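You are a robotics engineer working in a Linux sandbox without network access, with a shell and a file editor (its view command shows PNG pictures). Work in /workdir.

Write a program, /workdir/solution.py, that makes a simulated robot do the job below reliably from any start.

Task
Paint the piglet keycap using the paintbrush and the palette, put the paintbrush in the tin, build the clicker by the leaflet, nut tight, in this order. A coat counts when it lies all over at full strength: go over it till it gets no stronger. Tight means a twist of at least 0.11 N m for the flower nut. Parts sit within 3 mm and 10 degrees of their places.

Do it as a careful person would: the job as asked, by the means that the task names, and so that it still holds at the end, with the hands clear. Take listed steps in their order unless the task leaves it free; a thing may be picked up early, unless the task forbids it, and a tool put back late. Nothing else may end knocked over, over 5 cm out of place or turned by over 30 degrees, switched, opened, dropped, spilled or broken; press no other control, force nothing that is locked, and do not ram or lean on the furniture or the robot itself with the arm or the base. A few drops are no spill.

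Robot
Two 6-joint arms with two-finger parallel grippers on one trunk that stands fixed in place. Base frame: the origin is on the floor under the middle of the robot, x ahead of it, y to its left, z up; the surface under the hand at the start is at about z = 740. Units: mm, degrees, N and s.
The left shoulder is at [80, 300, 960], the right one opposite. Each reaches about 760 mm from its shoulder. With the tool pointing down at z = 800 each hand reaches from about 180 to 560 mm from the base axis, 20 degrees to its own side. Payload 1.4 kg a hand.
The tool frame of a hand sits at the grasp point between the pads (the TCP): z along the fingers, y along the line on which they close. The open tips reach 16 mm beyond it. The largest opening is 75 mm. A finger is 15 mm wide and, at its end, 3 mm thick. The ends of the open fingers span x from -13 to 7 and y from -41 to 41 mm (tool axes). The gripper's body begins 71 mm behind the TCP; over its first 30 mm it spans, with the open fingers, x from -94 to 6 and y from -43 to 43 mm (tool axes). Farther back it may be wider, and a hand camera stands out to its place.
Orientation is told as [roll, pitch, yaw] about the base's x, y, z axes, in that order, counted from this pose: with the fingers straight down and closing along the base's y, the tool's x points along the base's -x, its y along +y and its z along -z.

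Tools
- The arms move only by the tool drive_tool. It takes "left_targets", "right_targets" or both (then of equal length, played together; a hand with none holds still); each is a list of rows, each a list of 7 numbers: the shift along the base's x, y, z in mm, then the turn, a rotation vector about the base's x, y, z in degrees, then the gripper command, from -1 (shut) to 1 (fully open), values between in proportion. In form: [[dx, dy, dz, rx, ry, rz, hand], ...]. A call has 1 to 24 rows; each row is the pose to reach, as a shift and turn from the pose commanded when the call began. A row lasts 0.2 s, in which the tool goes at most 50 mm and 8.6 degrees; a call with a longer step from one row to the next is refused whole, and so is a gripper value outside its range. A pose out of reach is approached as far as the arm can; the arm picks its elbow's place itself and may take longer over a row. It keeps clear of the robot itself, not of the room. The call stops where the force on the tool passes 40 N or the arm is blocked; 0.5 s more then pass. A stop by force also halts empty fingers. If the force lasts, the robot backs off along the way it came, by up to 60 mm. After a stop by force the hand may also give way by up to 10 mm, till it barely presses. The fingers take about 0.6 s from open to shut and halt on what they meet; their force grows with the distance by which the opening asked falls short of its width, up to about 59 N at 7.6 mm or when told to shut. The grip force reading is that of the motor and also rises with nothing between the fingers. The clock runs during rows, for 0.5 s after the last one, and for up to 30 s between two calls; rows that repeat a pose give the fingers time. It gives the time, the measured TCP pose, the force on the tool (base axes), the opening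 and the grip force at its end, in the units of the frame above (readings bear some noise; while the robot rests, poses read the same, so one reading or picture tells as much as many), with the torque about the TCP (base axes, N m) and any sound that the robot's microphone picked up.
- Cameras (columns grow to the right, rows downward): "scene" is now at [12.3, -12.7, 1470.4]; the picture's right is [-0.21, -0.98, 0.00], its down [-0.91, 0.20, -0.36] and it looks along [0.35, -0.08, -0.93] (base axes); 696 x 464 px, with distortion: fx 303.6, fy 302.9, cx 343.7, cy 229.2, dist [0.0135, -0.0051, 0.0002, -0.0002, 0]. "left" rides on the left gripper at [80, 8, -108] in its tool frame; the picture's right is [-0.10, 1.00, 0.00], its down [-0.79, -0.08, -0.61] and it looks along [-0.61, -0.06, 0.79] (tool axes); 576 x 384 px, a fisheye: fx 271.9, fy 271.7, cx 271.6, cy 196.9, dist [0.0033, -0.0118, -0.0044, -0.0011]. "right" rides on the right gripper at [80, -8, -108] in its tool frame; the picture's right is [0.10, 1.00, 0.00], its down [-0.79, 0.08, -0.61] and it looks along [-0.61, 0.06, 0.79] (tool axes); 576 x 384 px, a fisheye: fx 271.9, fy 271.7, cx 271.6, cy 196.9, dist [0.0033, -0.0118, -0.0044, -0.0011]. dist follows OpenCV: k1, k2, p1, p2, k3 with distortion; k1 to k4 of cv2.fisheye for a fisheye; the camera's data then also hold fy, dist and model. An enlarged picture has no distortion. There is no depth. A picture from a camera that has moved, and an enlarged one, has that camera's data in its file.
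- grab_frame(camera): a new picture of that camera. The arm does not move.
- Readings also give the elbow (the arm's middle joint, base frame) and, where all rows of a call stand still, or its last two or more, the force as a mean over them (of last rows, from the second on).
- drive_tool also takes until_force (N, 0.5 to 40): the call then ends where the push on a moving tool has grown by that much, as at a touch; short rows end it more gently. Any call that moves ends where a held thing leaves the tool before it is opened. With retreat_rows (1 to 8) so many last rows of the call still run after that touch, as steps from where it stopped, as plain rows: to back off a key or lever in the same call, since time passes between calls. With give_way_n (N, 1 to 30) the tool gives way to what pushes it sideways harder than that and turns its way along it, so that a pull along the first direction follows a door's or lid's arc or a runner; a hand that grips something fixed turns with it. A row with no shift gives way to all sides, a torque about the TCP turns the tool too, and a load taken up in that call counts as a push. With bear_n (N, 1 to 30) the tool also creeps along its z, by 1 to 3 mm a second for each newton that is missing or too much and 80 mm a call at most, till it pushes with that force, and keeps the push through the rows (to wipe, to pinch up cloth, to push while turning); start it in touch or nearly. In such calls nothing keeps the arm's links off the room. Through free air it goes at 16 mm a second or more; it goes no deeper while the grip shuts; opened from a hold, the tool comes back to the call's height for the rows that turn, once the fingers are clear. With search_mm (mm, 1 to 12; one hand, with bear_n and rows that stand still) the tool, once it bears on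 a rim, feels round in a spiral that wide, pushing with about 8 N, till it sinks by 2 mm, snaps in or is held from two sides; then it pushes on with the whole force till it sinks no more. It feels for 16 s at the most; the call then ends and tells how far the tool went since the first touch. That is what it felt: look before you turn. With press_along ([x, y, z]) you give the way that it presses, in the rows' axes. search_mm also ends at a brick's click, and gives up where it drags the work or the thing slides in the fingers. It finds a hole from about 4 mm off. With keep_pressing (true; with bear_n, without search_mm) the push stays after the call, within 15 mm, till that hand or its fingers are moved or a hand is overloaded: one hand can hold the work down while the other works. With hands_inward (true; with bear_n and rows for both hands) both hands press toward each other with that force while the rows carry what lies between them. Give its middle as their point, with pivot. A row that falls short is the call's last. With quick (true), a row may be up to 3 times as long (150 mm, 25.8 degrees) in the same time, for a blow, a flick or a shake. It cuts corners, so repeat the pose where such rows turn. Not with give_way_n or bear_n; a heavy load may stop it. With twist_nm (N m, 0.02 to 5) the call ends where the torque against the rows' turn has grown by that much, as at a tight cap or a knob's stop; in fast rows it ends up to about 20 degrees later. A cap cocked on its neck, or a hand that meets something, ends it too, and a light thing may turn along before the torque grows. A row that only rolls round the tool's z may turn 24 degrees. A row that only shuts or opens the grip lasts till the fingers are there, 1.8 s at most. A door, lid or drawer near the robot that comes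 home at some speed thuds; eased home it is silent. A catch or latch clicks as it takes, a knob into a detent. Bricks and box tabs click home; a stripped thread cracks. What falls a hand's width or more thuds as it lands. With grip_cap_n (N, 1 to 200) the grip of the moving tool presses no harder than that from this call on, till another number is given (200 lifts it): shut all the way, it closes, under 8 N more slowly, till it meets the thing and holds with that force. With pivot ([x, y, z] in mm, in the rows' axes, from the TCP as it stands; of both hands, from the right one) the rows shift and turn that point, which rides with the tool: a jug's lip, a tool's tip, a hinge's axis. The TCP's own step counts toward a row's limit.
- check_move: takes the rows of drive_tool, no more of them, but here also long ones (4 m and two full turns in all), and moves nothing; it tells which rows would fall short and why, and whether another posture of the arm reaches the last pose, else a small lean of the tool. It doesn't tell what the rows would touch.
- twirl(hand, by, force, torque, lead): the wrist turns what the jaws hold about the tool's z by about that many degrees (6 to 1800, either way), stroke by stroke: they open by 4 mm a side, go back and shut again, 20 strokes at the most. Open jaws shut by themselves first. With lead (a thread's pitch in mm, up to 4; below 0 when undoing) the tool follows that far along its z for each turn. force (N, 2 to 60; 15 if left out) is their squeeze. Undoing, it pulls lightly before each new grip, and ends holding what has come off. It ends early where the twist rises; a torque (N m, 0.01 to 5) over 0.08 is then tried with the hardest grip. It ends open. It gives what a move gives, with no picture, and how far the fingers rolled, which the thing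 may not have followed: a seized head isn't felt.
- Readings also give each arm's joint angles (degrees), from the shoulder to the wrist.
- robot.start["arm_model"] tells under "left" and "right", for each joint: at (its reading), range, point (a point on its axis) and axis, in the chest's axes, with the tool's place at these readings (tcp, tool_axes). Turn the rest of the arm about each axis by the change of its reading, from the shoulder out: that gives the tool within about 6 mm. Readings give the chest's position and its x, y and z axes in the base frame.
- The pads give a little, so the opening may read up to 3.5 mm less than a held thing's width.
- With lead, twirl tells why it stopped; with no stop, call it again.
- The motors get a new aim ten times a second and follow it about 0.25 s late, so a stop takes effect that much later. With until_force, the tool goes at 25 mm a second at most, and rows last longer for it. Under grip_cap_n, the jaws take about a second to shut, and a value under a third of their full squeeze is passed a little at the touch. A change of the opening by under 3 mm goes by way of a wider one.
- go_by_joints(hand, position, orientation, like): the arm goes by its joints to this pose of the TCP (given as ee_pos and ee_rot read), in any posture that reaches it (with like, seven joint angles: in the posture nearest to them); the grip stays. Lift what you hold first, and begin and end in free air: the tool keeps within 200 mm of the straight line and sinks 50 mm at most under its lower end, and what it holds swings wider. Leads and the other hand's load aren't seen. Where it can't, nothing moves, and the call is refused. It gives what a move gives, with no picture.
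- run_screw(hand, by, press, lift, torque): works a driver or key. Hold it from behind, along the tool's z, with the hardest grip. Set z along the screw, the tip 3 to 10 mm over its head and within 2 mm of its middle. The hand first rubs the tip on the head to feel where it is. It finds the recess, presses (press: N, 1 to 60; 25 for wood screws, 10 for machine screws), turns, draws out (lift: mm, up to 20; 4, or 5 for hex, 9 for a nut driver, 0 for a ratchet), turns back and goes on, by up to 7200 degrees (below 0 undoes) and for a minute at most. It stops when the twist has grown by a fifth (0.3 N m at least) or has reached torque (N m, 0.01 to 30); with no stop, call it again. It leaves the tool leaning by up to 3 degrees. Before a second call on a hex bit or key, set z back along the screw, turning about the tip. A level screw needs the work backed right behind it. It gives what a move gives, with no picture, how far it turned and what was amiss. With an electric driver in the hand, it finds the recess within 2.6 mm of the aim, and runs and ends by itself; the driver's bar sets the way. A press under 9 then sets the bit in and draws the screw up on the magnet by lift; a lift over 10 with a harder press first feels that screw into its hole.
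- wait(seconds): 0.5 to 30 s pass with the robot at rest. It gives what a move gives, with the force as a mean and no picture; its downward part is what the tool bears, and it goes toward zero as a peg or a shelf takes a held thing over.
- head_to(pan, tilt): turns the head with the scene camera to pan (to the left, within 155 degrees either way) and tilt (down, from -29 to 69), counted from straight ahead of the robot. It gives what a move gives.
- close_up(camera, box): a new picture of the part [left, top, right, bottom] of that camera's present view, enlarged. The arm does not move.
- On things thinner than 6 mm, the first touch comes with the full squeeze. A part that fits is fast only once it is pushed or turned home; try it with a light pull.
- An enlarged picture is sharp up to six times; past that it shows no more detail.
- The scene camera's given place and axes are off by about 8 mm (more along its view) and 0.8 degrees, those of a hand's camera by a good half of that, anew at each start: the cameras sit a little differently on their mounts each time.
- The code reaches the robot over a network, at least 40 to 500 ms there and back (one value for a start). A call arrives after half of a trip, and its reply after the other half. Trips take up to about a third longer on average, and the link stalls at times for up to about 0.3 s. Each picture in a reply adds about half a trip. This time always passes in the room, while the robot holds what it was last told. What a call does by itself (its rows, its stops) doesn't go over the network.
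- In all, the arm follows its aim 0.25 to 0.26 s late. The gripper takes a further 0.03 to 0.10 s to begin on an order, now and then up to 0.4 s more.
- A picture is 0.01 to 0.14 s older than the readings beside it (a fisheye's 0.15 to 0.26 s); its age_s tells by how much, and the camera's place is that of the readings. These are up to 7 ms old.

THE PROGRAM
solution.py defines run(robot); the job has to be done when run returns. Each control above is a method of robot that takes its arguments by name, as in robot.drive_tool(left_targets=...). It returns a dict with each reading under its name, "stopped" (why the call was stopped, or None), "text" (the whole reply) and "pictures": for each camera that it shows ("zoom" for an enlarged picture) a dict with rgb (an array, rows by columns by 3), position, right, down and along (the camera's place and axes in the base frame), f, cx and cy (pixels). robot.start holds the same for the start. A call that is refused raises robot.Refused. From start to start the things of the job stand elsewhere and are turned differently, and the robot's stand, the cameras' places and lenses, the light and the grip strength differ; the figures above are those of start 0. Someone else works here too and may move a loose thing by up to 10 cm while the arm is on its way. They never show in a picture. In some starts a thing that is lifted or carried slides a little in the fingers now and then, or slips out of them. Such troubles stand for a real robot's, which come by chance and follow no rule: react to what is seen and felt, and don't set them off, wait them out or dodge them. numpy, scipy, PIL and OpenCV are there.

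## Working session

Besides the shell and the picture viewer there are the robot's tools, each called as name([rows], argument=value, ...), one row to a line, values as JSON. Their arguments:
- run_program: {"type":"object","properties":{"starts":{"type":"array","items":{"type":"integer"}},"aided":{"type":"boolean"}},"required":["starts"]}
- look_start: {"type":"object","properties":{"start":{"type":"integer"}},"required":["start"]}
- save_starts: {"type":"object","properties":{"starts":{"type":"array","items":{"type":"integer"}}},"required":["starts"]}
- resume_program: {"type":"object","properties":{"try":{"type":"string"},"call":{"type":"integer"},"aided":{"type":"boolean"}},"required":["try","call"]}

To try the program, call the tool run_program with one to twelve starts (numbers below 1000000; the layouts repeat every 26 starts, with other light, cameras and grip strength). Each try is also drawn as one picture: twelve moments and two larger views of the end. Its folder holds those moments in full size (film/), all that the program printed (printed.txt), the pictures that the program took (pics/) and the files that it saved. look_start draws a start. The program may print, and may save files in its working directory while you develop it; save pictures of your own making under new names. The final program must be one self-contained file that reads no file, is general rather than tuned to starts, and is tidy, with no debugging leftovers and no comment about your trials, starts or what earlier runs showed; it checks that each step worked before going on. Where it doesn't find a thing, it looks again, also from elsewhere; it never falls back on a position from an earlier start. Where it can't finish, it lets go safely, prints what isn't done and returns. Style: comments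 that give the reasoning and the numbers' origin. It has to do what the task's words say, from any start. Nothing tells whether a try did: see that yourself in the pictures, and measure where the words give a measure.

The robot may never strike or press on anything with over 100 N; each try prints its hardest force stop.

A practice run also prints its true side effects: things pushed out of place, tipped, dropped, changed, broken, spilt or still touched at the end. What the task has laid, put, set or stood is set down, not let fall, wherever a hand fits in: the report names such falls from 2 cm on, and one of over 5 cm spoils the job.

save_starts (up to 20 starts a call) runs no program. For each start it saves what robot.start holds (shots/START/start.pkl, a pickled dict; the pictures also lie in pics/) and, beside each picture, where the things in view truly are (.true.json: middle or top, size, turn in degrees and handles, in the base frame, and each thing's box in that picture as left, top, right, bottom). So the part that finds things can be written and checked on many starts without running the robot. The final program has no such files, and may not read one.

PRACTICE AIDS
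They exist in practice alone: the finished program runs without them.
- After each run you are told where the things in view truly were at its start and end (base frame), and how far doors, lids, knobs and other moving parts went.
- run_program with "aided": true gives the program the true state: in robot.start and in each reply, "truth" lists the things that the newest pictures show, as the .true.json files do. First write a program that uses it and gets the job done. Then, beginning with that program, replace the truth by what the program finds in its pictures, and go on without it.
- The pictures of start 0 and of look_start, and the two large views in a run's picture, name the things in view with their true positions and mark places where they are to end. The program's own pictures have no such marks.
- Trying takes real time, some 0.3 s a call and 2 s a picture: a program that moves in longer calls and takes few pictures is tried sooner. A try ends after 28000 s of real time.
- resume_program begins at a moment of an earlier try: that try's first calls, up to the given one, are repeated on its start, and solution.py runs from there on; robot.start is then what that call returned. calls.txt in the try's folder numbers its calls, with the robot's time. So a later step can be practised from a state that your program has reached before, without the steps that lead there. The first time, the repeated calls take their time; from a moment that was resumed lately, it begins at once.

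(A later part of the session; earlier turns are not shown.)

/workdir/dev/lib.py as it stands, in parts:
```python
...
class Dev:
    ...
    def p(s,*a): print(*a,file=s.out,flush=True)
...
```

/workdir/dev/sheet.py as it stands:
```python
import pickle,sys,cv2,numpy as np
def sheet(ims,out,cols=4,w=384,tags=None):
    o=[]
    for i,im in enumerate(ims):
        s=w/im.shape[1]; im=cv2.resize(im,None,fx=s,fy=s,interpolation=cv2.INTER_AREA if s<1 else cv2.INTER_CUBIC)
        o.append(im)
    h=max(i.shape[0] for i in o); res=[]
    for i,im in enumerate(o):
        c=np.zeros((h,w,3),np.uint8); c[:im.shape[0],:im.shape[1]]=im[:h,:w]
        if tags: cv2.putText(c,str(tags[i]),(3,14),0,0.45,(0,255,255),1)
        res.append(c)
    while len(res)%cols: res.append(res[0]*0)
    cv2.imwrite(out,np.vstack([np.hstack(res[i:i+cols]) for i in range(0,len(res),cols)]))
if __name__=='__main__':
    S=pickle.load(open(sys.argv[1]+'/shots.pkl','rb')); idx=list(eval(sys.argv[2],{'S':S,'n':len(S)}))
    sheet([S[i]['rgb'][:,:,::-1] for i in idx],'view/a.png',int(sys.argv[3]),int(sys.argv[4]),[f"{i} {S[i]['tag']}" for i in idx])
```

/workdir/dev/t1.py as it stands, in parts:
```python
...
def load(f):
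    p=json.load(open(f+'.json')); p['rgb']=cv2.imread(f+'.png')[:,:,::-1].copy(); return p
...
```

run_program(starts=[25], aided=true)

```text
start 25: the program ran to its end; ended at 95 s after 61 calls; force stops 0; side effects: none; picture: runs/012_start25/film.png
truly, at the start (base frame, mm): paintbrush middle [385.0, -336.0, 762.0], turned 28.0 degrees; piglet keycap middle [383.0, 106.0, 747.0], turned -23.0 degrees; palette middle [410.0, -93.0, 745.0], turned -26.0 degrees; tin top [267.0, -255.0, 744.0], turned -94.0 degrees; clicker base middle [306.0, 28.0, 759.0], turned -169.0 degrees; clicker cover middle [473.0, 226.0, 744.0], turned -80.0 degrees; flower nut middle [343.0, 368.0, 747.0], turned -42.0 degrees; hen keycap middle [350.0, 240.0, 747.0], turned 10.0 degrees; cow keycap middle [361.0, 183.0, 747.0], turned -88.0 degrees; panda keycap middle [299.0, 140.0, 747.0], turned 128.0 degrees; brush rest middle [387.0, -340.0, 752.0], turned -62.0 degrees; tin middle [267.0, -255.0, 749.0], turned -94.0 degrees; first switch stem middle [383.0, 42.0, 774.0], slid to -0.0 (shut 0.0, open 3.0); second switch stem middle [345.0, 35.0, 774.0], slid to -0.0 (shut 0.0, open 3.0); third switch stem middle [308.0, 28.0, 774.0], slid to -0.0 (shut 0.0, open 3.0); fourth switch stem middle [271.0, 21.0, 774.0], slid to -0.0 (shut 0.0, open 3.0)
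truly, at the end (base frame, mm): paintbrush middle [385.0, -336.0, 762.0], turned 28.0 degrees; piglet keycap middle [383.0, 106.0, 747.0], turned -23.0 degrees; palette middle [410.0, -93.0, 745.0], turned -26.0 degrees; tin top [267.0, -255.0, 744.0], turned -94.0 degrees; clicker base middle [306.0, 28.0, 759.0], turned -169.0 degrees; clicker cover middle [473.0, 226.0, 744.0], turned -80.0 degrees; flower nut middle [343.0, 368.0, 747.0], turned -42.0 degrees; hen keycap middle [350.0, 240.0, 747.0], turned 10.0 degrees; cow keycap middle [361.0, 183.0, 747.0], turned -88.0 degrees; panda keycap middle [299.0, 140.0, 747.0], turned 128.0 degrees; first switch stem middle [383.0, 42.0, 774.0], slid to -0.0 (shut 0.0, open 3.0); second switch stem middle [345.0, 35.0, 774.0], slid to -0.0 (shut 0.0, open 3.0); third switch stem middle [308.0, 28.0, 774.0], slid to -0.0 (shut 0.0, open 3.0); fourth switch stem middle [271.0, 21.0, 774.0], slid to -0.0 (shut 0.0, open 3.0); brush rest middle [387.0, -340.0, 752.0], turned -62.0 degrees; tin middle [267.0, -255.0, 749.0], turned -94.0 degrees
truly, parts that move: first switch stem slides from 0 (shut) to 3 (open) mm: -0 at the start, -0 to -0 on the way, -0 at the end; second switch stem slides from 0 (shut) to 3 (open) mm: -0 at the start, -0 to -0 on the way, -0 at the end; third switch stem slides from 0 (shut) to 3 (open) mm: -0 at the start, -0 to -0 on the way, -0 at the end; fourth switch stem slides from 0 (shut) to 3 (open) mm: -0 at the start, -0 to -0 on the way, -0 at the end
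```

```bash
cd /workdir; cat runs/012_start25/log.txt | tr -s ' '
```

```text
left dith 1 [-0.1 0.36 -0.09 -0.3 0.22 -0. 0.6 -0.5 -2.4 ]
left dith -1 [-0.07 0.31 -0.29 0.31 0.23 0.27 -0.2 0.2 -1.1 ]
left dith 1 [-0.06 0.25 0.08 -0.09 0.17 0.16 -0.6 0.4 -2.2 ]
left dith -1 [-0. 0.42 -0.18 -0.02 0.03 0.2 0.1 -0.1 -2.3 ]
 wait [-0.03 0.48 -0.28 0.11 0.09 0.23 0. -0.1 -2.3 ]
left still 1 [-0.03 0.48 -0.28 0.11 0.09 0.23 0. -0.1 -2.3 ]
left still -1 [-0.02 0.46 -0.26 0.1 0.09 0.22 0. -0. -2.3 ]
left still 1 [-0.02 0.46 -0.26 0.1 0.09 0.22 0. -0. -2.3 ]
left still -1 [-0.03 0.45 -0.22 0.08 0.09 0.23 -0.1 -0. -2.3 ]
 wait [-0.03 0.45 -0.22 0.08 0.09 0.23 -0.1 -0. -2.3 ]
left still1 1 [-0.03 0.45 -0.22 0.08 0.09 0.23 -0.1 -0. -2.3 ]
left still1 -1 [-0.03 0.45 -0.22 0.08 0.09 0.23 -0.1 -0. -2.3 ]
left still1 1 [-0.02 0.43 -0.2 0.07 0.09 0.22 -0.1 0.1 -2.3 ]
left still1 -1 [-0.02 0.43 -0.2 0.07 0.09 0.22 -0.1 0.1 -2.3 ]
 wait [-0.03 0.42 -0.17 0.06 0.09 0.23 -0.2 0.1 -2.3 ]
creep [-0.17 0.67 -0.23 0.11 -0.1 0.17 -1.7 -0.8 -3.7 ]
creep [-0.12 0.43 0.06 0.01 -0.02 0.12 -1.8 0.1 -3.2 ]
creep [-0.14 0.4 0.08 0.01 0.34 0.34 -1.3 0.7 -3.3 ]
creep [ 0. 0.47 -0.05 0.49 0.26 0.39 -1.9 2.1 -3. ]
creep [ 0. 0.31 0.14 0.26 0.37 0.5 -1.5 2.1 -2.8 ]
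creep [ 0. 0.31 0.13 0.28 0.37 0.5 -1.5 2.1 -2.7 ]
creep [ 0.13 0.09 0.38 0.25 0.36 0.97 -1.4 2.9 -2.1 ]
creep [ 0.14 0.08 0.4 0.24 0.36 0.96 -1.4 3. -2.1 ]
back [ 0.14 0.08 0.4 0.24 0.36 0.96 -1.4 3. -2.1 ]
back [ 0.08 0.04 0.46 0.07 0.39 0.92 -1.3 2.5 -2.2 ]
back [-0.05 -0.01 0.47 0.12 0.39 0.75 -2. 2. -1.8 ]
back [ 0.04 0.2 -0.28 0.35 0.31 0.36 0.5 0.9 -0.4 ]
back [-0.17 0.16 -0.23 0.2 0.34 0.27 -0.1 -0.4 -0.4 ]
back [-0.17 0.12 -0.14 -0.12 0.02 0.07 0.1 -1.5 -0.4 ]
back [-0.33 0.25 -0.29 -0.01 0.08 0.03 -0.5 -2.3 -0.7 ]
back [-0.48 0.36 -0.34 -0.4 -0.15 -0.32 -0.4 -4.4 -1.3 ]
xyz [0.5 0. 0. ] [ 0.4 -0.1 0.2] [-0.06 -0.13 0. ]
xyz [0.5 0. 0. ] [0.5 0.7 0.3] [0. 0. 0.]
xyz [0.5 0. 0. ] [ 0.1 -0.1 0. ] [0. 0. 0.]
xyz [0.5 0. 0. ] [ 1.5 -0.6 0.2] [0. 0. 0.1]
xyz [-0.5 0. 0. ] [0. 0. 0.] [0. 0. 0.]
xyz [-0.5 0. 0. ] [-0.2 -0.2 -0.2] [-0.09 -0.03 0. ]
xyz [-0.5 0. 0. ] [0. 0. 0.] [0. 0. 0.]
xyz [-0.5 0. 0. ] [-1.6 0.8 -1.3] [ 0.15 0.16 -0.1 ]
xyz [0. 0.5 0. ] [-0.1 0. -0.1] [ 0.09 0.03 -0. ]
xyz [0. 0.5 0. ] [0.2 0.2 0.1] [0. 0. 0.]
xyz [0. 0.5 0. ] [-0.1 0. 0. ] [0. 0. 0.]
xyz [0. 0.5 0. ] [ 0. 0.8 -0.3] [0.06 0.13 0.1 ]
xyz [ 0. -0.5 0. ] [ 0. 0. -0.1] [0. 0. 0.]
xyz [ 0. -0.5 0. ] [-0.4 -0.5 0. ] [-0. -0. -0.1]
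xyz [ 0. -0.5 0. ] [-0.1 0. 0. ] [0. 0. 0.]
xyz [ 0. -0.5 0. ] [0. 0. 0.] [0. 0. 0.]
xyz [0. 0. 0.5] [-0.3 0. -0.1] [0. 0. 0.]
xyz [0. 0. 0.5] [0. 0. 0.] [0. 0. 0.]
xyz [0. 0. 0.5] [-0.3 0.2 0.2] [ 0.06 0.13 -0. ]
xyz [0. 0. 0.5] [0. 0. 0.] [ 0.03 -0.09 0. ]
xyz [ 0. 0. -0.5] [ 0.1 -0.1 0. ] [0. 0. 0.]
xyz [ 0. 0. -0.5] [ 0. -0.1 0. ] [-0.09 -0.03 0. ]
xyz [ 0. 0. -0.5] [0. 0. 0.] [0. 0. 0.]
xyz [ 0. 0. -0.5] [ 0.2 -0.1 0. ] [0. 0. 0.]
```

```bash
cd /workdir
mkdir -p src; cat > src/p1_geometry.py <<'E'
"""Paint the piglet keycap, lay the brush in the tin and build the clicker.

HEADER
"""
import itertools

import cv2
import numpy as np
from scipy.ndimage import gaussian_filter1d

TABLE_Z = 740.0
SIDE = {"left": 1.0, "right": -1.0}


class Trouble(Exception):
    """A step that cannot be done; the text says which and why."""


# ---------------------------------------------------------------------------------------------
# Poses (4 x 4 matrices; mm and degrees)
# ---------------------------------------------------------------------------------------------

def turn(vector):
    """The 4 x 4 turn about a rotation vector."""
    pose = np.eye(4)
    pose[:3, :3] = cv2.Rodrigues(np.radians(np.asarray(vector, float)))[0]
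    return pose


def rx(angle):
    return turn((angle, 0, 0))


def ry(angle):
    return turn((0, angle, 0))


def rz(angle):
    return turn((0, 0, angle))


def at(x, y, z):
    pose = np.eye(4)
    pose[:3, 3] = x, y, z
    return pose


def up(height):
    return at(0, 0, height)


def on_table(x, y, yaw):
    return at(x, y, TABLE_Z) @ rz(yaw)


def inv(pose):
    return np.linalg.inv(pose)


def apply(pose, points):
    return np.asarray(points, float) @ pose[:3, :3].T + pose[:3, 3]


def to_pose(six):
    """A shift and a rotation vector as a pose."""
    return at(*six[:3]) @ turn(six[3:])


def to_six(pose):
    return np.r_[pose[:3, 3], np.degrees(cv2.Rodrigues(pose[:3, :3].copy())[0][:, 0])]


def gap(start, end):
    """Where `end` lies in the frame of `start`."""
    return to_six(inv(start) @ end)


def shift_between(start, end):
    """The shift and turn in the base's axes, as drive_tool takes them."""
    return np.r_[end[:3, 3] - start[:3, 3], to_six(end @ inv(start))[3:]]


def yaw_of(pose):
    return np.degrees(np.arctan2(pose[1, 0], pose[0, 0]))


def tilt_of(pose):
    return np.degrees(np.arccos(np.clip(pose[2, 2], -1, 1)))


def norm(vectors):
    return np.linalg.norm(vectors, axis=-1)


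def unit(vectors):
    return vectors / (norm(vectors)[..., None] + 1e-12)


# ---------------------------------------------------------------------------------------------
# Arm kinematics. The lengths are those of robot.start["arm_model"]. The joints are counted as
# swing, shoulder, elbow, wrist pitch, wrist tilt and roll, alike for both arms.
# ---------------------------------------------------------------------------------------------

DOWN = np.diag([-1.0, 1.0, -1.0, 1.0])      # the tool with its fingers straight down
SHOULDER_OUT, UPPER_ARM, FOREARM, ELBOW_BEND, WRIST_DROP = 20.0, 264.0, 252.24, 13.76, 74.3
WRIST_TO_TCP = at(44.0, 0.0, 166.0)


def arm_root(side):
    return at(60.0, 300.0 * SIDE[side], 960.0)


def arm_frames(side, q):
    """The frames of the elbow, the wrist's pitch joint and the tool."""
    elbow = arm_root(side) @ rz(q[0]) @ at(SHOULDER_OUT, 0, 0) @ ry(q[1]) @ up(UPPER_ARM)
    wrist = elbow @ ry(q[2] - ELBOW_BEND) @ up(FOREARM) @ ry(q[3] + ELBOW_BEND - 180)
    return elbow, wrist, wrist @ up(-WRIST_DROP) @ rx(q[4]) @ rz(q[5]) @ DOWN @ WRIST_TO_TCP


def forward(side, q):
    return arm_frames(side, q)[2]


def inverse(side, tool):
    """The joint angles with the elbow up, or None where the pose is out of reach."""
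    wrist = inv(arm_root(side)) @ tool @ inv(WRIST_TO_TCP) @ DOWN
    swing = np.degrees(np.arctan2(wrist[1, 3], wrist[0, 3]))
    m = rz(-swing) @ wrist
    pitch = np.arctan2(m[0, 2], m[2, 2])
    out = m[0, 3] - SHOULDER_OUT + WRIST_DROP * np.sin(pitch)
    high = m[2, 3] + WRIST_DROP * np.cos(pitch)
    cosine = (out ** 2 + high ** 2 - UPPER_ARM ** 2 - FOREARM ** 2) / (2 * UPPER_ARM * FOREARM)
    if abs(cosine) > 1:
        return None
    bend = np.arccos(cosine)
    shoulder = np.degrees(np.arctan2(out, high)
                          - np.arctan2(FOREARM * np.sin(bend), UPPER_ARM + FOREARM * cosine))
    elbow = np.degrees(bend) + ELBOW_BEND
    return np.array([swing, shoulder, elbow, np.degrees(pitch) + 180 - shoulder - elbow,
                     np.degrees(np.arcsin(-m[1, 2])), np.degrees(np.arctan2(m[1, 0], m[1, 1]))])


def joint_room(q):
    """Degrees left to the nearest joint limit; an elbow under 30 is too nearly straight."""
    return min(q[2] - 30, 175 - q[2], 88 - abs(q[3]), 88 - abs(q[4]), 118 - abs(q[5]))

E
cat > src/p2_shapes.py <<'E'

# ---------------------------------------------------------------------------------------------
# The things as the cameras see them. Each has its frame at the middle of its underside, x along
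# its length. All sizes are measured on the parts in enlarged pictures.
# ---------------------------------------------------------------------------------------------

SECTION_POINTS = 12


class Shape:
    """A thing's outline as short edge pieces.

    A piece has a direction and a cross-section; the point of the section that stands out
    farthest as seen from the camera lies on the outline. `contrast` is the mix of red, green and
    blue that is higher inside the outline than outside. Solids hide the pieces of lower layers.
    """

    def __init__(self):
        self.sections = np.zeros((0, SECTION_POINTS, 3))
        self.directions = np.zeros((0, 3))
        self.contrasts = np.zeros((0, 3))
        self.layers = np.zeros(0)
        self.solids = []

    def add_pieces(self, sections, directions, contrast, layer):
        if contrast is None:
            return
        count = len(sections)
        pick = np.linspace(0, sections.shape[1] - 1, SECTION_POINTS).round().astype(int)
        self.sections = np.concatenate([self.sections, sections[:, pick]])
        self.directions = np.vstack([self.directions, np.broadcast_to(directions, (count, 3))])
        self.contrasts = np.vstack([self.contrasts, np.tile(contrast, (count, 1))])
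        self.layers = np.r_[self.layers, np.full(count, layer)]

    def add_slab(self, outline, low, high, contrast, layer=0, top=0.0, foot=0.0, walls=False):
        """An outline drawn up from low to high, with its top and foot edges rounded."""
        along = unit(np.roll(outline, -1, 0) - np.roll(outline, 1, 0))
        inward = np.cross((0, 0, 1), along)
        arc = np.linspace(0, np.pi / 2, SECTION_POINTS // 2)
        inset = np.r_[foot * (1 - np.cos(arc)), top * (1 - np.cos(arc))]
        height = np.r_[low + foot * (1 - np.sin(arc)), high - top * (1 - np.sin(arc))]
        sections = outline[:, None] + inward[:, None] * inset[:, None]
        sections[..., 2] = height
        self.add_pieces(sections, along, contrast, layer)
        self.solids.append((sections[:, [0, 5, 6, 9, 11]].reshape(-1, 3), layer))
        if walls:
            # Tall, narrow parts show mostly their upright edges.
            heading = np.radians(np.arange(15, 360, 30))
            outermost = outline[(outline[:, :2] @ [np.cos(heading), np.sin(heading)]).argmax(0)]
            rings = np.array([outermost + (0, 0, z) for z in np.arange(low + 1, high - top, 1.5)])
            for way in (1, -1):
                self.add_pieces(rings, (0, 0, way), contrast, layer)
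        return self

    def add_rim(self, outline, height, contrast, layer=0):
        """A flat outline that hides nothing: a hole's mouth or a patch of colour."""
        along = unit(np.roll(outline, -1, 0) - np.roll(outline, 1, 0))
        self.add_pieces(outline[:, None] + (0, 0, height), along, contrast, layer)
        return self

    def add_dome(self, middle, a, b, angle, height, contrast):
        around = np.linspace(0, 2 * np.pi, int(8 + 3 * (a + b)), endpoint=False)[:, None]
        rise = np.linspace(0, 1.3, SECTION_POINTS)
        sections = np.stack(np.broadcast_arrays(a * np.cos(around) * np.cos(rise),
                                                b * np.sin(around) * np.cos(rise),
                                                height * np.sin(rise)), -1)
        along = unit(np.c_[-a * np.sin(around), b * np.cos(around), 0 * around])
        self.add_pieces(apply(at(*middle) @ rz(angle), sections), apply(rz(angle), along),
                        contrast, 0)

    def add_line(self, start, end, contrast, spacing=1.5):
        """A straight edge, with the thing on its left as the camera sees it."""
        start, end = np.array(start, float), np.array(end, float)
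        points = np.linspace(start, end, max(4, int(norm(end - start) / spacing)))[1:-1]
        self.add_pieces(points[:, None], unit(end - start), contrast, 0)

    def add_rod(self, xs, radii, contrast):
        """A round rod along x."""
        x = np.arange(xs[0] + 1, xs[-1] - 0.9, 2.0)
        radius = np.interp(x, xs, radii)[:, None]
        arc = np.radians(np.linspace(-55, 55, SECTION_POINTS))
        for way in (1, -1):
            sections = np.stack(np.broadcast_arrays(x[:, None], -way * radius * np.cos(arc),
                                                    radius * np.sin(arc)), -1)
            self.add_pieces(sections, (way, 0, 0), contrast, 0)

    def add_shape(self, other, pose, layer=0, edges=True):
        if edges:
            self.sections = np.concatenate([self.sections, apply(pose, other.sections)])
            self.directions = np.vstack([self.directions, other.directions @ pose[:3, :3].T])
            self.contrasts = np.vstack([self.contrasts, other.contrasts])
            self.layers = np.r_[self.layers, other.layers + layer]
        self.solids += [(apply(pose, points), own + layer) for points, own in other.solids]
        return self

    def points(self):
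        return self.sections.reshape(-1, 3)


def rounded(length, width, radius, spacing, x=0.0):
    """Evenly spaced points round a rectangle with rounded corners, anticlockwise."""
    angle = np.radians(np.concatenate([np.linspace(a, a + 90, 16) for a in (0, 90, 180, 270)]))
    corner = np.repeat([(1, 1), (-1, 1), (-1, -1), (1, -1)], 16, 0)
    path = (corner * (length / 2 - radius, width / 2 - radius)
            + radius * np.c_[np.cos(angle), np.sin(angle)])
    path = np.vstack([path, path[0]])
    run = np.r_[0, np.cumsum(norm(np.diff(path, axis=0)))]
    where = np.linspace(0, run[-1], 4 * int(run[-1] / spacing / 4 + 1), endpoint=False)
    return np.c_[x + np.interp(where, run, path[:, 0]), np.interp(where, run, path[:, 1]),
                 0 * where]


# Contrasts against the blue table; each is about nil for the table's own colour, so that a
# shadow's edge does not count.
PALE, GREEN, YELLOW, RED = (1, 0, -0.6), (0, 1, -0.85), (0.5, 0.5, -0.7), (1, -0.5, -0.2)
DARK, RED_ON_PALE = (-0.33, -0.33, -0.33), (0, -0.5, -0.5)

SWITCH_X = (-78.0, -40.0, -2.0, 36.0)
STUD_X = 85.0
BASE_TOP, HOUSING_TOP, STEM_TOP, STUD_TOP = 16.0, 26.0, 38.0, 35.7
COVER_HEIGHT, CAP_HEIGHT, NUT_HEIGHT = 8.0, 13.5, 14.0
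BRUSH_HEIGHT, BRUSH_TIP = 22.0, 97.0        # the axis on the rest; the tip from the middle
POOL_X = -31.0                              # the pink pool in the palette

# The leaflet's order from the far end to the nut, every face with its top to the base's +y.
CAPS = ("hen", "cow", "panda", "piglet")

# The raised marks of each face: x (mirrored where not nil), y, half axes, angle, height and how
# much they darken the green channel.
FACES = {
    "hen": [(4.0, 8.4, 2.5, 3.7, -23, 1.55, 1), (0, 9.2, 2.24, 4.1, 0, 1.8, 1),
            (1.2, -8.0, 1.24, 2.2, 0, 0.75, 1), (5.5, -1.0, 1.44, 1.66, 0, 0.8, 1),
            (0, -3.4, 2.94, 2.34, 0, 1.4, 0.35)],
    "cow": [(10.1, 6.9, 4.4, 3.05, 42, 1.7, 1), (4.6, 0.5, 1.15, 1.32, 0, 0.8, 1)],
    "panda": [(8.5, 1.0, 4.3, 3.2, -35, 1.25, 1), (0, -2.5, 1.93, 1.35, 0, 0.8, 1),
              (3.0, 8.0, 1.14, 1.14, 0, 0.8, 1), (0, 8.5, 1.15, 1.53, 0, 0.8, 1)],
    "piglet": [(6.0, 1.0, 1.12, 1.3, 0, 0.75, 1), (0, -4.0, 4.3, 3.15, 0, 1.2, 0.45),
               (0, 9.0, 2.9, 1.6, 0, 1.0, 0.45)],
}


def face_marks(animal):
    for x, y, a, b, angle, height, ink in FACES[animal]:
        for mirror in (1, -1) if x else (1,):
            yield mirror * x, y, a, b, mirror * angle, height, ink


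def cap_shape(animal=None):
    shape = Shape().add_slab(rounded(29, 29, 4.5, 1.0), 0, CAP_HEIGHT, PALE, top=2.8)
    for x, y, a, b, angle, height, _ in face_marks(animal) if animal else ():
        shape.add_dome((x, y, CAP_HEIGHT), a, b, angle, height, RED_ON_PALE)
    return shape


def switches_shape(low=BASE_TOP):
    """The housings from the height `low` up, their stems and the stud."""
    shape = Shape()
    for x in SWITCH_X:
        shape.add_slab(rounded(15.6, 15.6, 1, 2, x), low, HOUSING_TOP, (0, -1, 0), 1, top=1,
                       walls=low < HOUSING_TOP - 3)
        shape.add_slab(rounded(6.5, 6.5, 0.5, 1.2, x), HOUSING_TOP, STEM_TOP, (1, -1, 0), 2,
                       top=0.5, walls=True)
    return shape


def base_shape():
    shape = switches_shape()
    shape.add_slab(rounded(215, 48, 10, 3), 0, BASE_TOP, GREEN, top=2, foot=1.5)
    return shape.add_slab(rounded(6, 6, 3, 1.2, STUD_X), 24.5, STUD_TOP, (1, -1, 0.3), 1,
                          top=1.5, walls=True)


def cover_shape(holes=True):
    shape = Shape().add_slab(rounded(211, 44, 9, 3), 0, COVER_HEIGHT, YELLOW, top=0.8)
    if holes:
        for x in SWITCH_X:
            shape.add_rim(rounded(17.3, 17.3, 0.1, 2, x), COVER_HEIGHT, (-0.6, -0.6, 0.4))
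        shape.add_rim(rounded(7.6, 7.6, 3.8, 1.2, STUD_X), COVER_HEIGHT, (-0.6, -0.6, 0.4))
    return shape


def nut_shape(radius=14.0, lobe=1.22, low=4.0, hole=6.8):
    around = np.linspace(0, 2 * np.pi, 80, endpoint=False)
    reach = radius + lobe * (np.cos(5 * around) - 1) - 0.09 * (np.cos(10 * around) - 1)
    outline = np.c_[reach * np.cos(around), reach * np.sin(around), 0 * around]
    shape = Shape().add_slab(outline, low, NUT_HEIGHT, RED)
    return shape.add_rim(rounded(hole, hole, hole / 2, 1), NUT_HEIGHT, (-1, -0.3, -0.3))


def brush_shape():
    """The brush about its own axis, the tip toward +x."""
    shape = Shape()
    shape.add_rod((-100, -50, 0, 30, 53), (2.2, 3.5, 4.5, 4.5, 3.8), (1, -0.7, -0.3))
    shape.add_rod((53, 83), (3.8, 3.0), PALE)
    shape.add_line((53, -3, 3), (53, 3, 3), (1, -0.7, -0.3), 0.6)
    shape.add_line((-100, 2, 0), (-100, -2, 0), (1, -0.7, -0.3), 0.6)
    return shape


def palette_shape():
    shape = Shape().add_slab(rounded(126, 72, 6, 3), 0, 10, PALE, top=1)
    return shape.add_rim(rounded(43, 50, 14, 3, POOL_X), 7, (1, -1, 0))


def leaflet_shape():
    """The sheet, from the middle of its foot; it leans away along +x."""
    shape, top = Shape(), (LEAFLET_LEAN * 265, 0, 265)
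    shape.add_line((0, 210, 0), (0, -210, 0), PALE, 6)
    shape.add_line((0, -210, 0), np.multiply(top, 0.3) + (0, -210, 0), PALE, 6)
    shape.add_line(np.multiply(top, 0.3) + (0, 210, 0), (0, 210, 0), PALE, 6)
    return shape


LEAFLET_LEAN = 0.5      # mm back for each mm up


class Kind:
    """What is known of a thing beforehand.

    size: its box. patch: length, width, height, middle along x and colours of the area by which
    it is searched for. turns: the turns that leave that area alike but not the thing.
    """

    def __init__(self, shape, size, patch, turns, period):
        self.shape, self.size, self.patch = shape, np.array(size, float), patch
        self.turns, self.period = turns, period


KINDS = {
    "leaflet": Kind(leaflet_shape(), (0, 420, 265), (30, 420, 0, 15, ("white",)), (0,), 360),
    "base": Kind(base_shape(), (215, 48, STEM_TOP), (215, 48, 14, 0, ("green",)), (0, 180), 180),
    "cover": Kind(cover_shape(), (211, 44, COVER_HEIGHT), (211, 44, 6, 0, ("yellow",)),
                  (0, 180), 180),
    "tin": Kind(Shape().add_slab(rounded(250, 70, 8, 4), 0, 18, PALE, foot=3), (250, 70, 18),
                (250, 70, 12, 0, ("white",)), (0,), 180),
    "palette": Kind(palette_shape(), (126, 72, 10), (126, 72, 8, 0, ("white", "pink")),
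                    (0, 180), 180),
    "brush": Kind(Shape().add_shape(brush_shape(), up(BRUSH_HEIGHT)), (200, 40, 27),
                  (153, 8, BRUSH_HEIGHT, -23.5, ("red", "rose")), (0, 180), 180),
    "nut": Kind(nut_shape(), (28, 28, NUT_HEIGHT), (25, 25, 10, 0, ("red", "rose", "pink")),
                (0, 18, 36, 54), 1),
    **{animal: Kind(cap_shape(animal), (29, 29, CAP_HEIGHT + 1.5),
                    (29, 29, 9, 0, ("white", "pale pink", "pink")), (0,), 90) for animal in CAPS},
}
BLANK_CAP = cap_shape()


def finger_solids(width):
    """Both fingers as convex pieces in the tool's frame."""
    solids = []
    for way, (lower, upper) in itertools.product((1, -1), zip(FINGER, FINGER[1:])):
        solids.append(np.array([(x, way * (width / 2 + y), z)
                                for z, rear, thick in (lower, upper)
                                for x in (7, rear) for y in (0, thick)], float))
    return solids


# Cross-sections of a finger from its tip back: z, the rear edge's x and the thickness. The edge
# on the camera's side runs straight at x = 7.
FINGER = [(16.0, -7.0, 3.0), (-2.0, -25.0, 5.0), (-55.0, -80.0, 23.0)]


def fingers_shape(width):
    """The edges that outline the open fingers in the hand's own camera."""
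    shape = Shape()
    for way in (1, -1):
        inner = [(rear, way * width / 2, z) for z, rear, _ in FINGER[::-1]]
        outer = [(7, way * (width / 2 + thick), z) for z, _, thick in FINGER]
        path = (inner + [(7, way * width / 2, FINGER[0][0])] + outer)[::-way]
        for start, end in zip(path, path[1:]):
            shape.add_line(start, end, DARK, 0.3 if norm(np.subtract(start, end)) < 5 else 1.5)
    return shape

E
cat > src/p3_vision.py <<'E'

# ---------------------------------------------------------------------------------------------
# Pictures: search by colour, then fit the outline to a fraction of a pixel
# ---------------------------------------------------------------------------------------------

TABLE_RGB = np.array([85.0, 122.0, 160.0], np.float32)

# Hues as (ln red/green, ln blue/green), counted from the table's.
HUES = {"table": (0, 0), "white": (0.34, -0.27), "pale pink": (0.56, -0.17), "pink": (0.89, -0.06),
        "rose": (1.26, -0.04), "red": (1.9, -0.15), "green": (-0.08, -0.39),
        "yellow": (0.53, -1.3), "wood": (0.7, -0.77)}


class View:
    """One picture, balanced so that the table has the same colour in every light."""

    def __init__(self, data, gain=None):
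        self.f, self.fy = data["f"], data.get("fy", data["f"])
        self.middle = np.array([data["cx"], data["cy"]]) - 0.5      # pixel centres are at .5
        self.model, self.dist = data.get("model"), data.get("dist")
        left, _, right = np.linalg.svd(np.array([data["right"], data["down"], data["along"]]).T)
        self.given = at(*data["position"])
        self.given[:3, :3] = left @ right
        rgb = np.asarray(data["rgb"], np.float32)
        few = rgb[::4, ::4].reshape(-1, 3)
        blue = few[(few[:, 2] > 1.35 * few[:, 0] + 4) & (few[:, 2] > 1.1 * few[:, 1])]
        if len(blue) > len(few) / 30:
            gain = TABLE_RGB / np.median(blue, axis=0)
        self.gain = np.ones(3, np.float32) if gain is None else gain
        self.rgb = rgb * self.gain
        self.size = np.array(rgb.shape[1::-1])

    def project(self, points):
        """Pixels of points given in the camera's frame."""
        flat, k = points[..., :2], self.dist
        if self.model == "fisheye":
            off = norm(flat) + 1e-9
            angle = np.arctan2(off, points[..., 2])
            held = np.minimum(angle, 1.5) ** 2
            flat = flat * (angle * np.polyval([*k[::-1], 1], held) / off)[..., None]
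        else:
            flat = flat / np.maximum(points[..., 2:], 1.0)
            if self.model:
                held = np.minimum(norm(flat) ** 2, 2.5)[..., None]
                flat = flat * (1 + held * (k[0] + held * k[1]))
        return flat * (self.f, self.fy) + self.middle

    def shows(self, pixels, margin=3):
        return ((pixels > margin) & (pixels < self.size - 1 - margin)).all(-1)

    def sample(self, pixels):
        return cv2.remap(self.rgb, pixels.astype(np.float32), None, cv2.INTER_LINEAR)

    def plan(self, pose, half, step):
        """The xy plane of `pose` (camera's frame) seen square on: rows along x, columns y."""
        x, y = np.meshgrid(*(np.arange(-h, h + 1e-6, step) for h in half), indexing="ij")
        points = np.stack([x, y, 0 * x], -1)
        return self.sample(self.project(apply(pose, points))), points


def colour_names(rgb):
    """Each pixel's nearest hue; what is too dark to tell (the robot, holes) has no name."""
    log = np.log(rgb + 4) - np.log(TABLE_RGB + 4)
    hue = np.stack([log[..., 0] - log[..., 1], log[..., 2] - log[..., 1]], -1)
    nearest = norm(hue[..., None, :] - np.array(list(HUES.values()), np.float32)).argmin(-1)
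    names = np.array(list(HUES))[nearest]
    return np.where(rgb.max(-1) < np.where(names == "white", 70, 45), "", names)


def search(view, camera, kind, middle, half, count):
    """Places on the table, best first, that have the thing's colour with table all round.

    The table round it tells a thing from its drawing on the leaflet. Hidden pixels count
    neither way.
    """
    length, width, height, offset, colours = kind.patch
    step, band = (3.0, 15.0) if length * width > 5000 else (2.0, 10.0)
    plane = at(*middle, TABLE_Z + height)
    rgb, points = view.plan(inv(camera) @ plane, half, step)
    names = colour_names(rgb)
    own, table = np.isin(names, colours).astype(np.float32), (names == "table").astype(np.float32)
    reach = int((np.hypot(length, width) / 2 + band) / step) + 1
    grid = np.stack(np.meshgrid(*[np.arange(-reach, reach + 1) * step] * 2, indexing="ij"), -1)
    best, best_yaw = np.full(names.shape, -1.0), np.zeros(names.shape)
    yaws = np.arange(0, kind.period, max(4.0, 400 / max(length, width)))
    for yaw in np.arange(-20, 21, 2) if kind.period == 360 else yaws:
        local = grid @ rz(yaw)[:2, :2]
        outside = (np.abs(local) - (length / 2, width / 2)).max(-1)
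        if kind.period == 1:
            outside = norm(local) - length / 2
        inner, outer = outside < 0, (outside > step) & (outside < band + step)
        if kind.period == 360:
            outer &= local[..., 0] < length / 2         # the leaflet goes on behind its foot
        weights = 0.6 * inner / inner.sum() - 0.4 * outer / outer.sum()
        score = cv2.filter2D(own - table, -1, weights.astype(np.float32),
                             borderType=cv2.BORDER_CONSTANT)
        best_yaw[score > best] = yaw
        best = np.maximum(best, score)
    for _ in range(count):
        peak = np.unravel_index(best.argmax(), best.shape)
        if best[peak] < 0.35:
            return
        yield on_table(*(middle + points[peak][:2]), best_yaw[peak]), best[peak]
        best[norm(points - points[peak]) < max(25, 0.4 * max(length, width))] = -1


class Fit:
    """A thing's pose in the camera's frame, found by laying its outline on the picture's edges.

    `spread` is how far the true pose may lie from the guess (six numbers, the thing's axes).
    `screens` are convex solids in the camera's frame that may hide a part of the thing.
    `share` is the part of the visible outline that was found, `seen` the part that is visible.
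    """

    def __init__(self, view, shape, guess, spread, reach=4.0, screens=()):
        self.view, self.shape, self.pose = view, shape, guess
        self.share, self.seen, self.count = 0.0, 0.0, 0
        self.covariance = np.diag(np.square(spread))
        scale = view.f / norm(apply(guess, shape.sections[:, 0])).min()         # pixels a mm
        last = max(2.5, 0.6 * scale)
        reaches = [max(last, reach * scale)]
        while reaches[-1] > last:
            reaches.append(max(last, 0.62 * reaches[-1]))
        prior = np.diag(1 / np.square(spread))
        for round_, pixels in enumerate(reaches + [last]):
            if round_ % 3 == 0 or round_ == len(reaches):
                hidden = self.hidden_layers(screens, scale)
            points, normals, edges, visible = self.find_edges(pixels, hidden)
            if len(points) < 8:
                return
            for _ in range(3):
                miss, slope = self.misses(points, normals, edges)
                typical = max(0.4, 1.5 * np.median(np.abs(miss)))
                # Neighbouring pieces err alike, so all of them count as some 30 measurements.
                weight = min(1, 30 / len(points)) / (typical ** 2 + miss ** 2)
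                information = slope.T @ (slope * weight[:, None]) + prior
                pull = slope.T @ (weight * miss) + prior @ gap(guess, self.pose)
                self.pose = self.pose @ to_pose(-np.linalg.solve(information, pull))
        self.count = int((np.abs(miss) < 0.35 * last).sum())
        self.share, self.seen = self.count / visible, visible / len(shape.layers)
        self.covariance = np.linalg.inv(information)
        self.debug = points, edges, miss  #D

    def hidden_layers(self, screens, scale):
        """For each pixel, the highest layer that covers it."""
        layers = np.zeros(self.view.size[::-1], np.uint8)
        solids = [(apply(self.pose, points), layer) for points, layer in self.shape.solids if layer]
        solids += [(points, 99) for points in screens]
        for points, layer in sorted(solids, key=lambda solid: solid[1]):
            hull = cv2.convexHull(np.clip(self.view.project(points), -9000, 9000).astype(np.int32))
            cv2.fillConvexPoly(layers, hull, layer)
            cv2.polylines(layers, [hull], True, layer, int(4 + scale * (3 if layer == 99 else 1)))
        return layers

    def find_edges(self, reach, hidden):
        """For each visible piece, the strongest step of its contrast across the outline."""
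        view, shape = self.view, self.shape
        sight = shape.sections.mean(1) - inv(self.pose)[:3, 3]
        outward = np.cross(sight, shape.directions)
        outermost = np.einsum("nkc,nc->nk", shape.sections, outward).argmax(1)
        points = shape.sections[np.arange(len(sight)), outermost]
        pixels = view.project(apply(self.pose, points))
        along = unit(view.project(apply(self.pose, points + 0.05 * shape.directions)) - pixels)
        column, row = np.clip(pixels, 0, view.size - 1).astype(int).T
        visible = view.shows(pixels) & (hidden[row, column] <= shape.layers)
        if visible.sum() < 8:
            return (), (), (), 0
        points, pixels, along = points[visible], pixels[visible], along[visible]
        normals = np.c_[-along[:, 1], along[:, 0]]
        step = max(0.5, reach / 24)
        offsets = np.arange(-int(reach / step) - 6, int(reach / step) + 7) * step
        across = pixels[:, None] + offsets[:, None] * normals[:, None]
        rgb = sum(view.sample(across + k * 2 * step * along[:, None]) for k in (-1, 0, 1)) / 3
        profile = np.einsum("nkc,nc->nk", rgb, shape.contrasts[visible])
        drop = -gaussian_filter1d(profile, 2.0, axis=1, order=1, mode="nearest")
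        drop[~view.shows(across, 2)] = 0
        peak = (drop * np.exp(-0.5 * (offsets / reach) ** 2))[:, 6:-6].argmax(1) + 6
        before, top, after = (drop[np.arange(len(peak)), peak + k] for k in (-1, 0, 1))
        found = (top > 1.0) & (top >= before) & (top >= after)
        offset = offsets[peak] + step * (before - after) / np.minimum(
            2 * (before - 2 * top + after), -1e-6)
        edges = pixels + offset[:, None] * normals
        return points[found], normals[found], edges[found], visible.sum()

    def misses(self, points, normals, edges):
        """Pixels by which each piece misses its edge, and how that changes with the pose."""
        def miss_of(moved):
            return ((self.view.project(apply(self.pose, moved)) - edges) * normals).sum(1)

        miss = miss_of(points)
        slope = np.stack([miss_of(points + 0.01 * axis) - miss for axis in np.eye(3)], 1) / 0.01
        return miss, np.c_[slope, np.radians(np.cross(points, slope))]


def read_face(view, pose):
    """The animal on the cap at `pose` (camera's frame), the face's turn and how well it matches."""
    rgb, points = view.plan(pose @ up(CAP_HEIGHT + 0.6), (12, 12), 0.25)
    ink = cv2.GaussianBlur(np.maximum(1 - rgb[..., 1] / np.median(rgb[..., 1]), 0), (0, 0), 3)
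    matches = []
    for animal, angle in itertools.product(CAPS, (0, 90, 180, 270)):
        drawing = np.zeros(ink.shape, np.float32)
        for x, y, a, b, slant, _, strength in face_marks(animal):
            local = apply(inv(rz(angle) @ at(x, y, 0) @ rz(slant)), points)
            drawing[norm(local[..., :2] / (a, b)) < 1] = strength
        match = np.corrcoef(ink.ravel(), cv2.GaussianBlur(drawing, (0, 0), 3).ravel())[0, 1]
        matches.append((np.nan_to_num(match), animal, angle))
    match, animal, angle = max(matches)
    return animal, angle, match


LYING = np.array([15, 15, 3, 1, 1, 15.0])       # the spread of a thing that lies on the table


def identify(view, name, guess, spread, reach=6.0, screens=()):
    """Fit a place that `search` found in each way that the thing may lie; the name and best fit.

    Caps are told apart by their faces, so the name may be that of another cap.
    """
    kind = KINDS[name]
    if name in CAPS:
        body = max((Fit(view, BLANK_CAP, guess @ rz(angle), spread, reach, screens)
                    for angle in (0, -20, 20)), key=lambda fit: fit.share)
        animal, angle, match = read_face(view, body.pose)
        fit = Fit(view, KINDS[animal].shape, body.pose @ rz(angle), spread, 1.0, screens)
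        fit.match = match  #D
        if match < 0.6:
            fit.share = 0.0
        return animal, fit
    offset = kind.patch[3]
    fits = [Fit(view, kind.shape, guess @ rz(angle) @ at(-offset, 0, 0), spread, reach, screens)
            for angle in kind.turns]
    return name, max(fits, key=lambda fit: fit.share)

E
cat > dev/v.py <<'E'
import sys,glob,pickle,time,os
sys.path.insert(0,'/workdir/dev')
from sheet import sheet
for f in sorted(glob.glob('/workdir/src/p*.py')): exec(compile(open(f).read(),f,'exec'))
np.set_printoptions(precision=2,suppress=True,linewidth=200)
TN={'base':'clicker base','cover':'clicker cover','nut':'flower nut','brush':'paintbrush','tin':'tin','palette':'palette','leaflet':'leaflet',**{a:a+' keycap' for a in CAPS}}
def tpose(truth,n):
    t=truth[TN[n]]; T=on_table(*t['centre'][:2],t['yaw']+(90 if n in('brush','leaflet') else 0))
    return T@at(-96,0,0) if n=='leaflet' else T
def draw(fit,sc=1):
    v=fit.view; im=cv2.resize(np.clip(v.rgb,0,255).astype(np.uint8)[:,:,::-1],None,fx=sc,fy=sc,interpolation=cv2.INTER_CUBIC)
    if hasattr(fit,'debug'):
        P,E,m=fit.debug
        for u,r in zip(v.project(apply(fit.pose,P)),m):
            cv2.circle(im,(int(((u[0]+.5)*sc-.5)*16),int(((u[1]+.5)*sc-.5)*16)),14,(0,255,0) if abs(r)<1 else (255,0,255),-1,cv2.LINE_AA,4)
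    return im
E
cat > dev/u1.py <<'E'
from v import *
L=[52,55,58,61,62,65,67,73,75,76]; ims=[]
for s in L:
    S=pickle.load(open(f'runs/010_start{s}/shots.pkl','rb')); full=View(S[0]); tr=S[-1]['truth']; t0=time.time(); out=[]
    Z={p['tag']:View(p) for p in S if p['cam']=='scene'}
    for n in KINDS:
        C=list(search(full,full.given,KINDS[n],np.array([450,0]),(340,620),8 if n in CAPS else 2))
        if TN[n] not in tr: out.append(f'{n} ? {C[0][1]:.2f}'); continue
        T=tpose(tr,n); d=[norm((c[0][:2,3]-T[:2,3])) for c in C]; i=int(np.argmin(d)); v=Z.get(TN[n],full)
        m,fit=identify(v,n,inv(v.given)@C[i][0],LYING); e=gap(T,v.given@fit.pose)
        out.append(f"{n}{'' if m==n else '!!'+m} #{i} {C[i][1]:.2f}/{C[4 if n in CAPS else 1][1] if len(C)>(4 if n in CAPS else 1) else 0:.2f} sh{fit.share:.2f} {getattr(fit,'match',0):.2f} y{e[5]:.0f}")
        if s==62: ims.append(draw(fit))
    print(s,f'{time.time()-t0:.0f}s',' | '.join(out))
sheet(ims,'view/a.png',4,480)
E
python3 dev/u1.py
```

```text
52 5s leaflet #0 1.00/0.65 sh0.98 0.00 y-0 | base #0 0.75/0.39 sh0.80 0.00 y-0 | cover #0 0.72/0.00 sh0.96 0.00 y0 | tin #0 0.86/0.63 sh0.24 0.00 y178 | palette #0 0.77/0.74 sh0.00 0.00 y-172 | brush #0 0.48/0.00 sh0.61 0.00 y-1 | nut #0 0.90/0.51 sh0.64 0.00 y-73 | hen #0 0.96/0.82 sh0.86 0.97 y-0 | cow #3 0.87/0.82 sh0.74 0.98 y-1 | panda #2 0.89/0.82 sh0.81 0.98 y-0 | piglet #1 0.96/0.82 sh0.90 0.94 y-1
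55 5s leaflet ? 0.98 | base #0 0.86/0.37 sh0.84 0.00 y1 | cover #0 0.65/0.35 sh0.90 0.00 y-1 | tin #0 0.92/0.66 sh0.09 0.00 y-177 | palette #1 0.82/0.82 sh0.00 0.00 y159 | brush #0 0.49/0.00 sh0.54 0.00 y-1 | nut #0 0.88/0.45 sh0.77 0.00 y-73 | hen #1 0.95/0.88 sh0.80 0.96 y-0 | cow #3 0.93/0.88 sh0.76 0.93 y0 | panda #2 0.94/0.88 sh0.91 0.95 y0 | piglet #0 0.98/0.88 sh0.96 0.96 y-0Traceback (most recent call last):
  File "/workdir/dev/u1.py", line 9, in <module>
    T=tpose(tr,n); d=[norm((c[0][:2,3]-T[:2,3])) for c in C]; i=int(np.argmin(d)); v=Z.get(TN[n],full)
                                                                    ~~~~~~~~~^^^
    return _wrapfunc(a, 'argmin', axis=axis, out=out, **kwds)
    return _wrapit(obj, method, *args, **kwds)
    result = getattr(arr, method)(*args, **kwds)
ValueError: attempt to get argmin of an empty sequence
```

```bash
cd /workdir; cat > dev/u2.py <<'E'
from v import *
COL={'table':(160,120,80),'white':(255,255,255),'pale pink':(220,200,255),'pink':(200,130,255),'rose':(120,60,220),'red':(0,0,255),'green':(100,200,60),'yellow':(0,220,255),'wood':(20,80,130),'':(0,0,0)}
ims=[]
for s in (52,58):
    S=pickle.load(open(f'runs/010_start{s}/shots.pkl','rb'))
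    for p in (S[0],S[1]):
        v=View(p); n=colour_names(v.rgb); im=np.zeros(n.shape+(3,),np.uint8)
        for k,c in COL.items(): im[n==k]=c
        a=np.clip(v.rgb,0,255).astype(np.uint8)[:,:,::-1]
        if p is S[0]: im=im[90:320,170:520]; a=a[90:320,170:520]
        ims+=[a,im]
sheet(ims,'view/a.png',4,490)
E
python3 dev/u2.py
```

```text
(no output)
```

View /workdir/view/a.png

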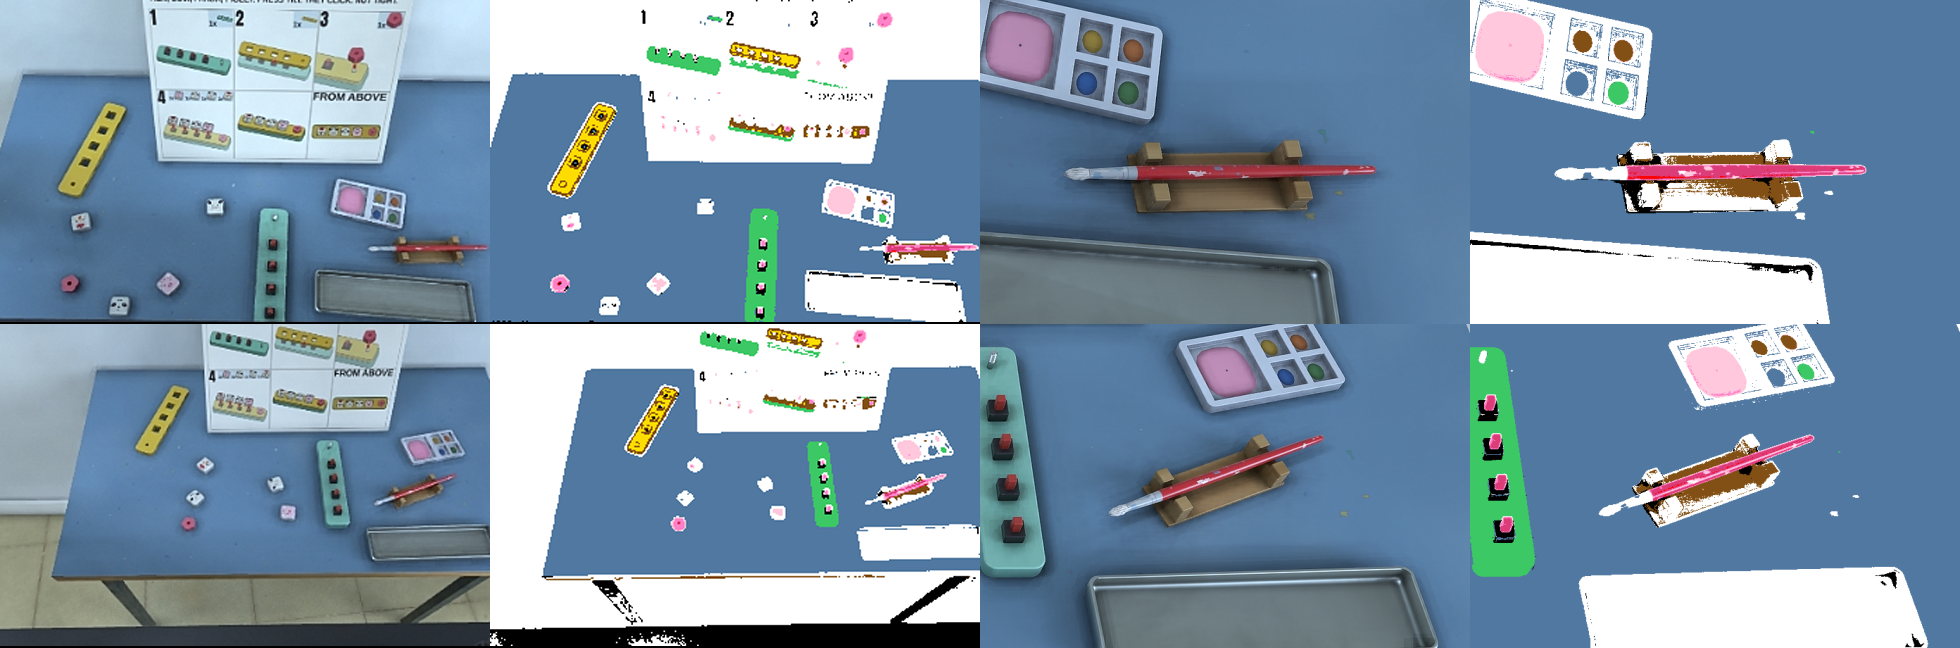

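```bash
cd /workdir; cat > dev/u2.py <<'E'
from v import *
ims=[]
for s in (52,58):
    S=pickle.load(open(f'runs/010_start{s}/shots.pkl','rb')); full=View(S[0]); tr=S[-1]['truth']; Z={p['tag']:View(p) for p in S if p['cam']=='scene'}
    for n in('palette','tin','brush','nut'):
        C=list(search(full,full.given,KINDS[n],np.array([450,0]),(340,620),3)); T=tpose(tr,n); v=Z[TN[n]]
        print(n,[(gap(T,c[0])[[0,1,5]].round(),round(c[1],2)) for c in C])
        if not C: C=[(T,0)]
        c=min(C,key=lambda c:norm(c[0][:2,3]-T[:2,3]))[0]; m,f=identify(v,n,inv(v.given)@c,LYING); ims.append(draw(f)[60:400,100:600]); print('  ',f.share,f.seen,gap(T,v.given@f.pose))
sheet(ims,'view/a.png',4,490)
E
python3 dev/u2.py
```

```text
palette [(array([  -0., -172., -172.]), np.float64(0.77)), (array([ 112., -153., -172.]), np.float64(0.74)), (array([  50., -163., -172.]), np.float64(0.66))]
   0.0 0.0 [  49.86 -162.77    0.     -0.     -0.   -172.  ]
tin [(array([ -6.,  -2., 178.]), np.float64(0.86)), (array([-298.,  263., -178.]), np.float64(0.63)), (array([-118.,  272., -174.]), np.float64(0.58))]
   0.2375 1.0 [ -6.51  -1.13  -2.67   1.41   2.02 178.18]
brush [(array([-14.,   6.,   0.]), np.float64(0.48))]
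   0.6082474226804123 1.0 [ 5.53  5.13 -0.41 -0.02 -0.2  -1.07]
nut [(array([ -0.,  -2., -67.]), np.float64(0.9)), (array([-281., -656.,  -67.]), np.float64(0.51)), (array([-475., -276.,  -67.]), np.float64(0.41))]
   0.6442307692307693 1.0 [  0.96  -3.48  -2.14   0.07  -0.15 -72.63]
palette [(array([ -47., -219.,  170.]), np.float64(0.85)), (array([-165., -197.,  170.]), np.float64(0.85)), (array([-115., -208.,  170.]), np.float64(0.75))]
   0.0 0.0 [ -46.57 -219.11    0.      0.     -0.    170.  ]
tin [(array([  -1.,   14., -179.]), np.float64(0.95)), (array([-328.,  332., -179.]), np.float64(0.65)), (array([-145.,  332., -179.]), np.float64(0.64))]
   0.48125 1.0 [   1.43   17.47    0.18   -0.21   -0.29 -179.02]
brush []
   0.29896907216494845 1.0 [22.05 -5.08  0.06  0.   -0.02  1.98]
nut [(array([  5.,   2., -21.]), np.float64(0.89)), (array([ -83., -435.,  -21.]), np.float64(0.43)), (array([ -85., -501.,  -21.]), np.float64(0.41))]
   0.7980769230769231 1.0 [ 7.56  1.85 -1.56  0.16  0.01  1.62]
```

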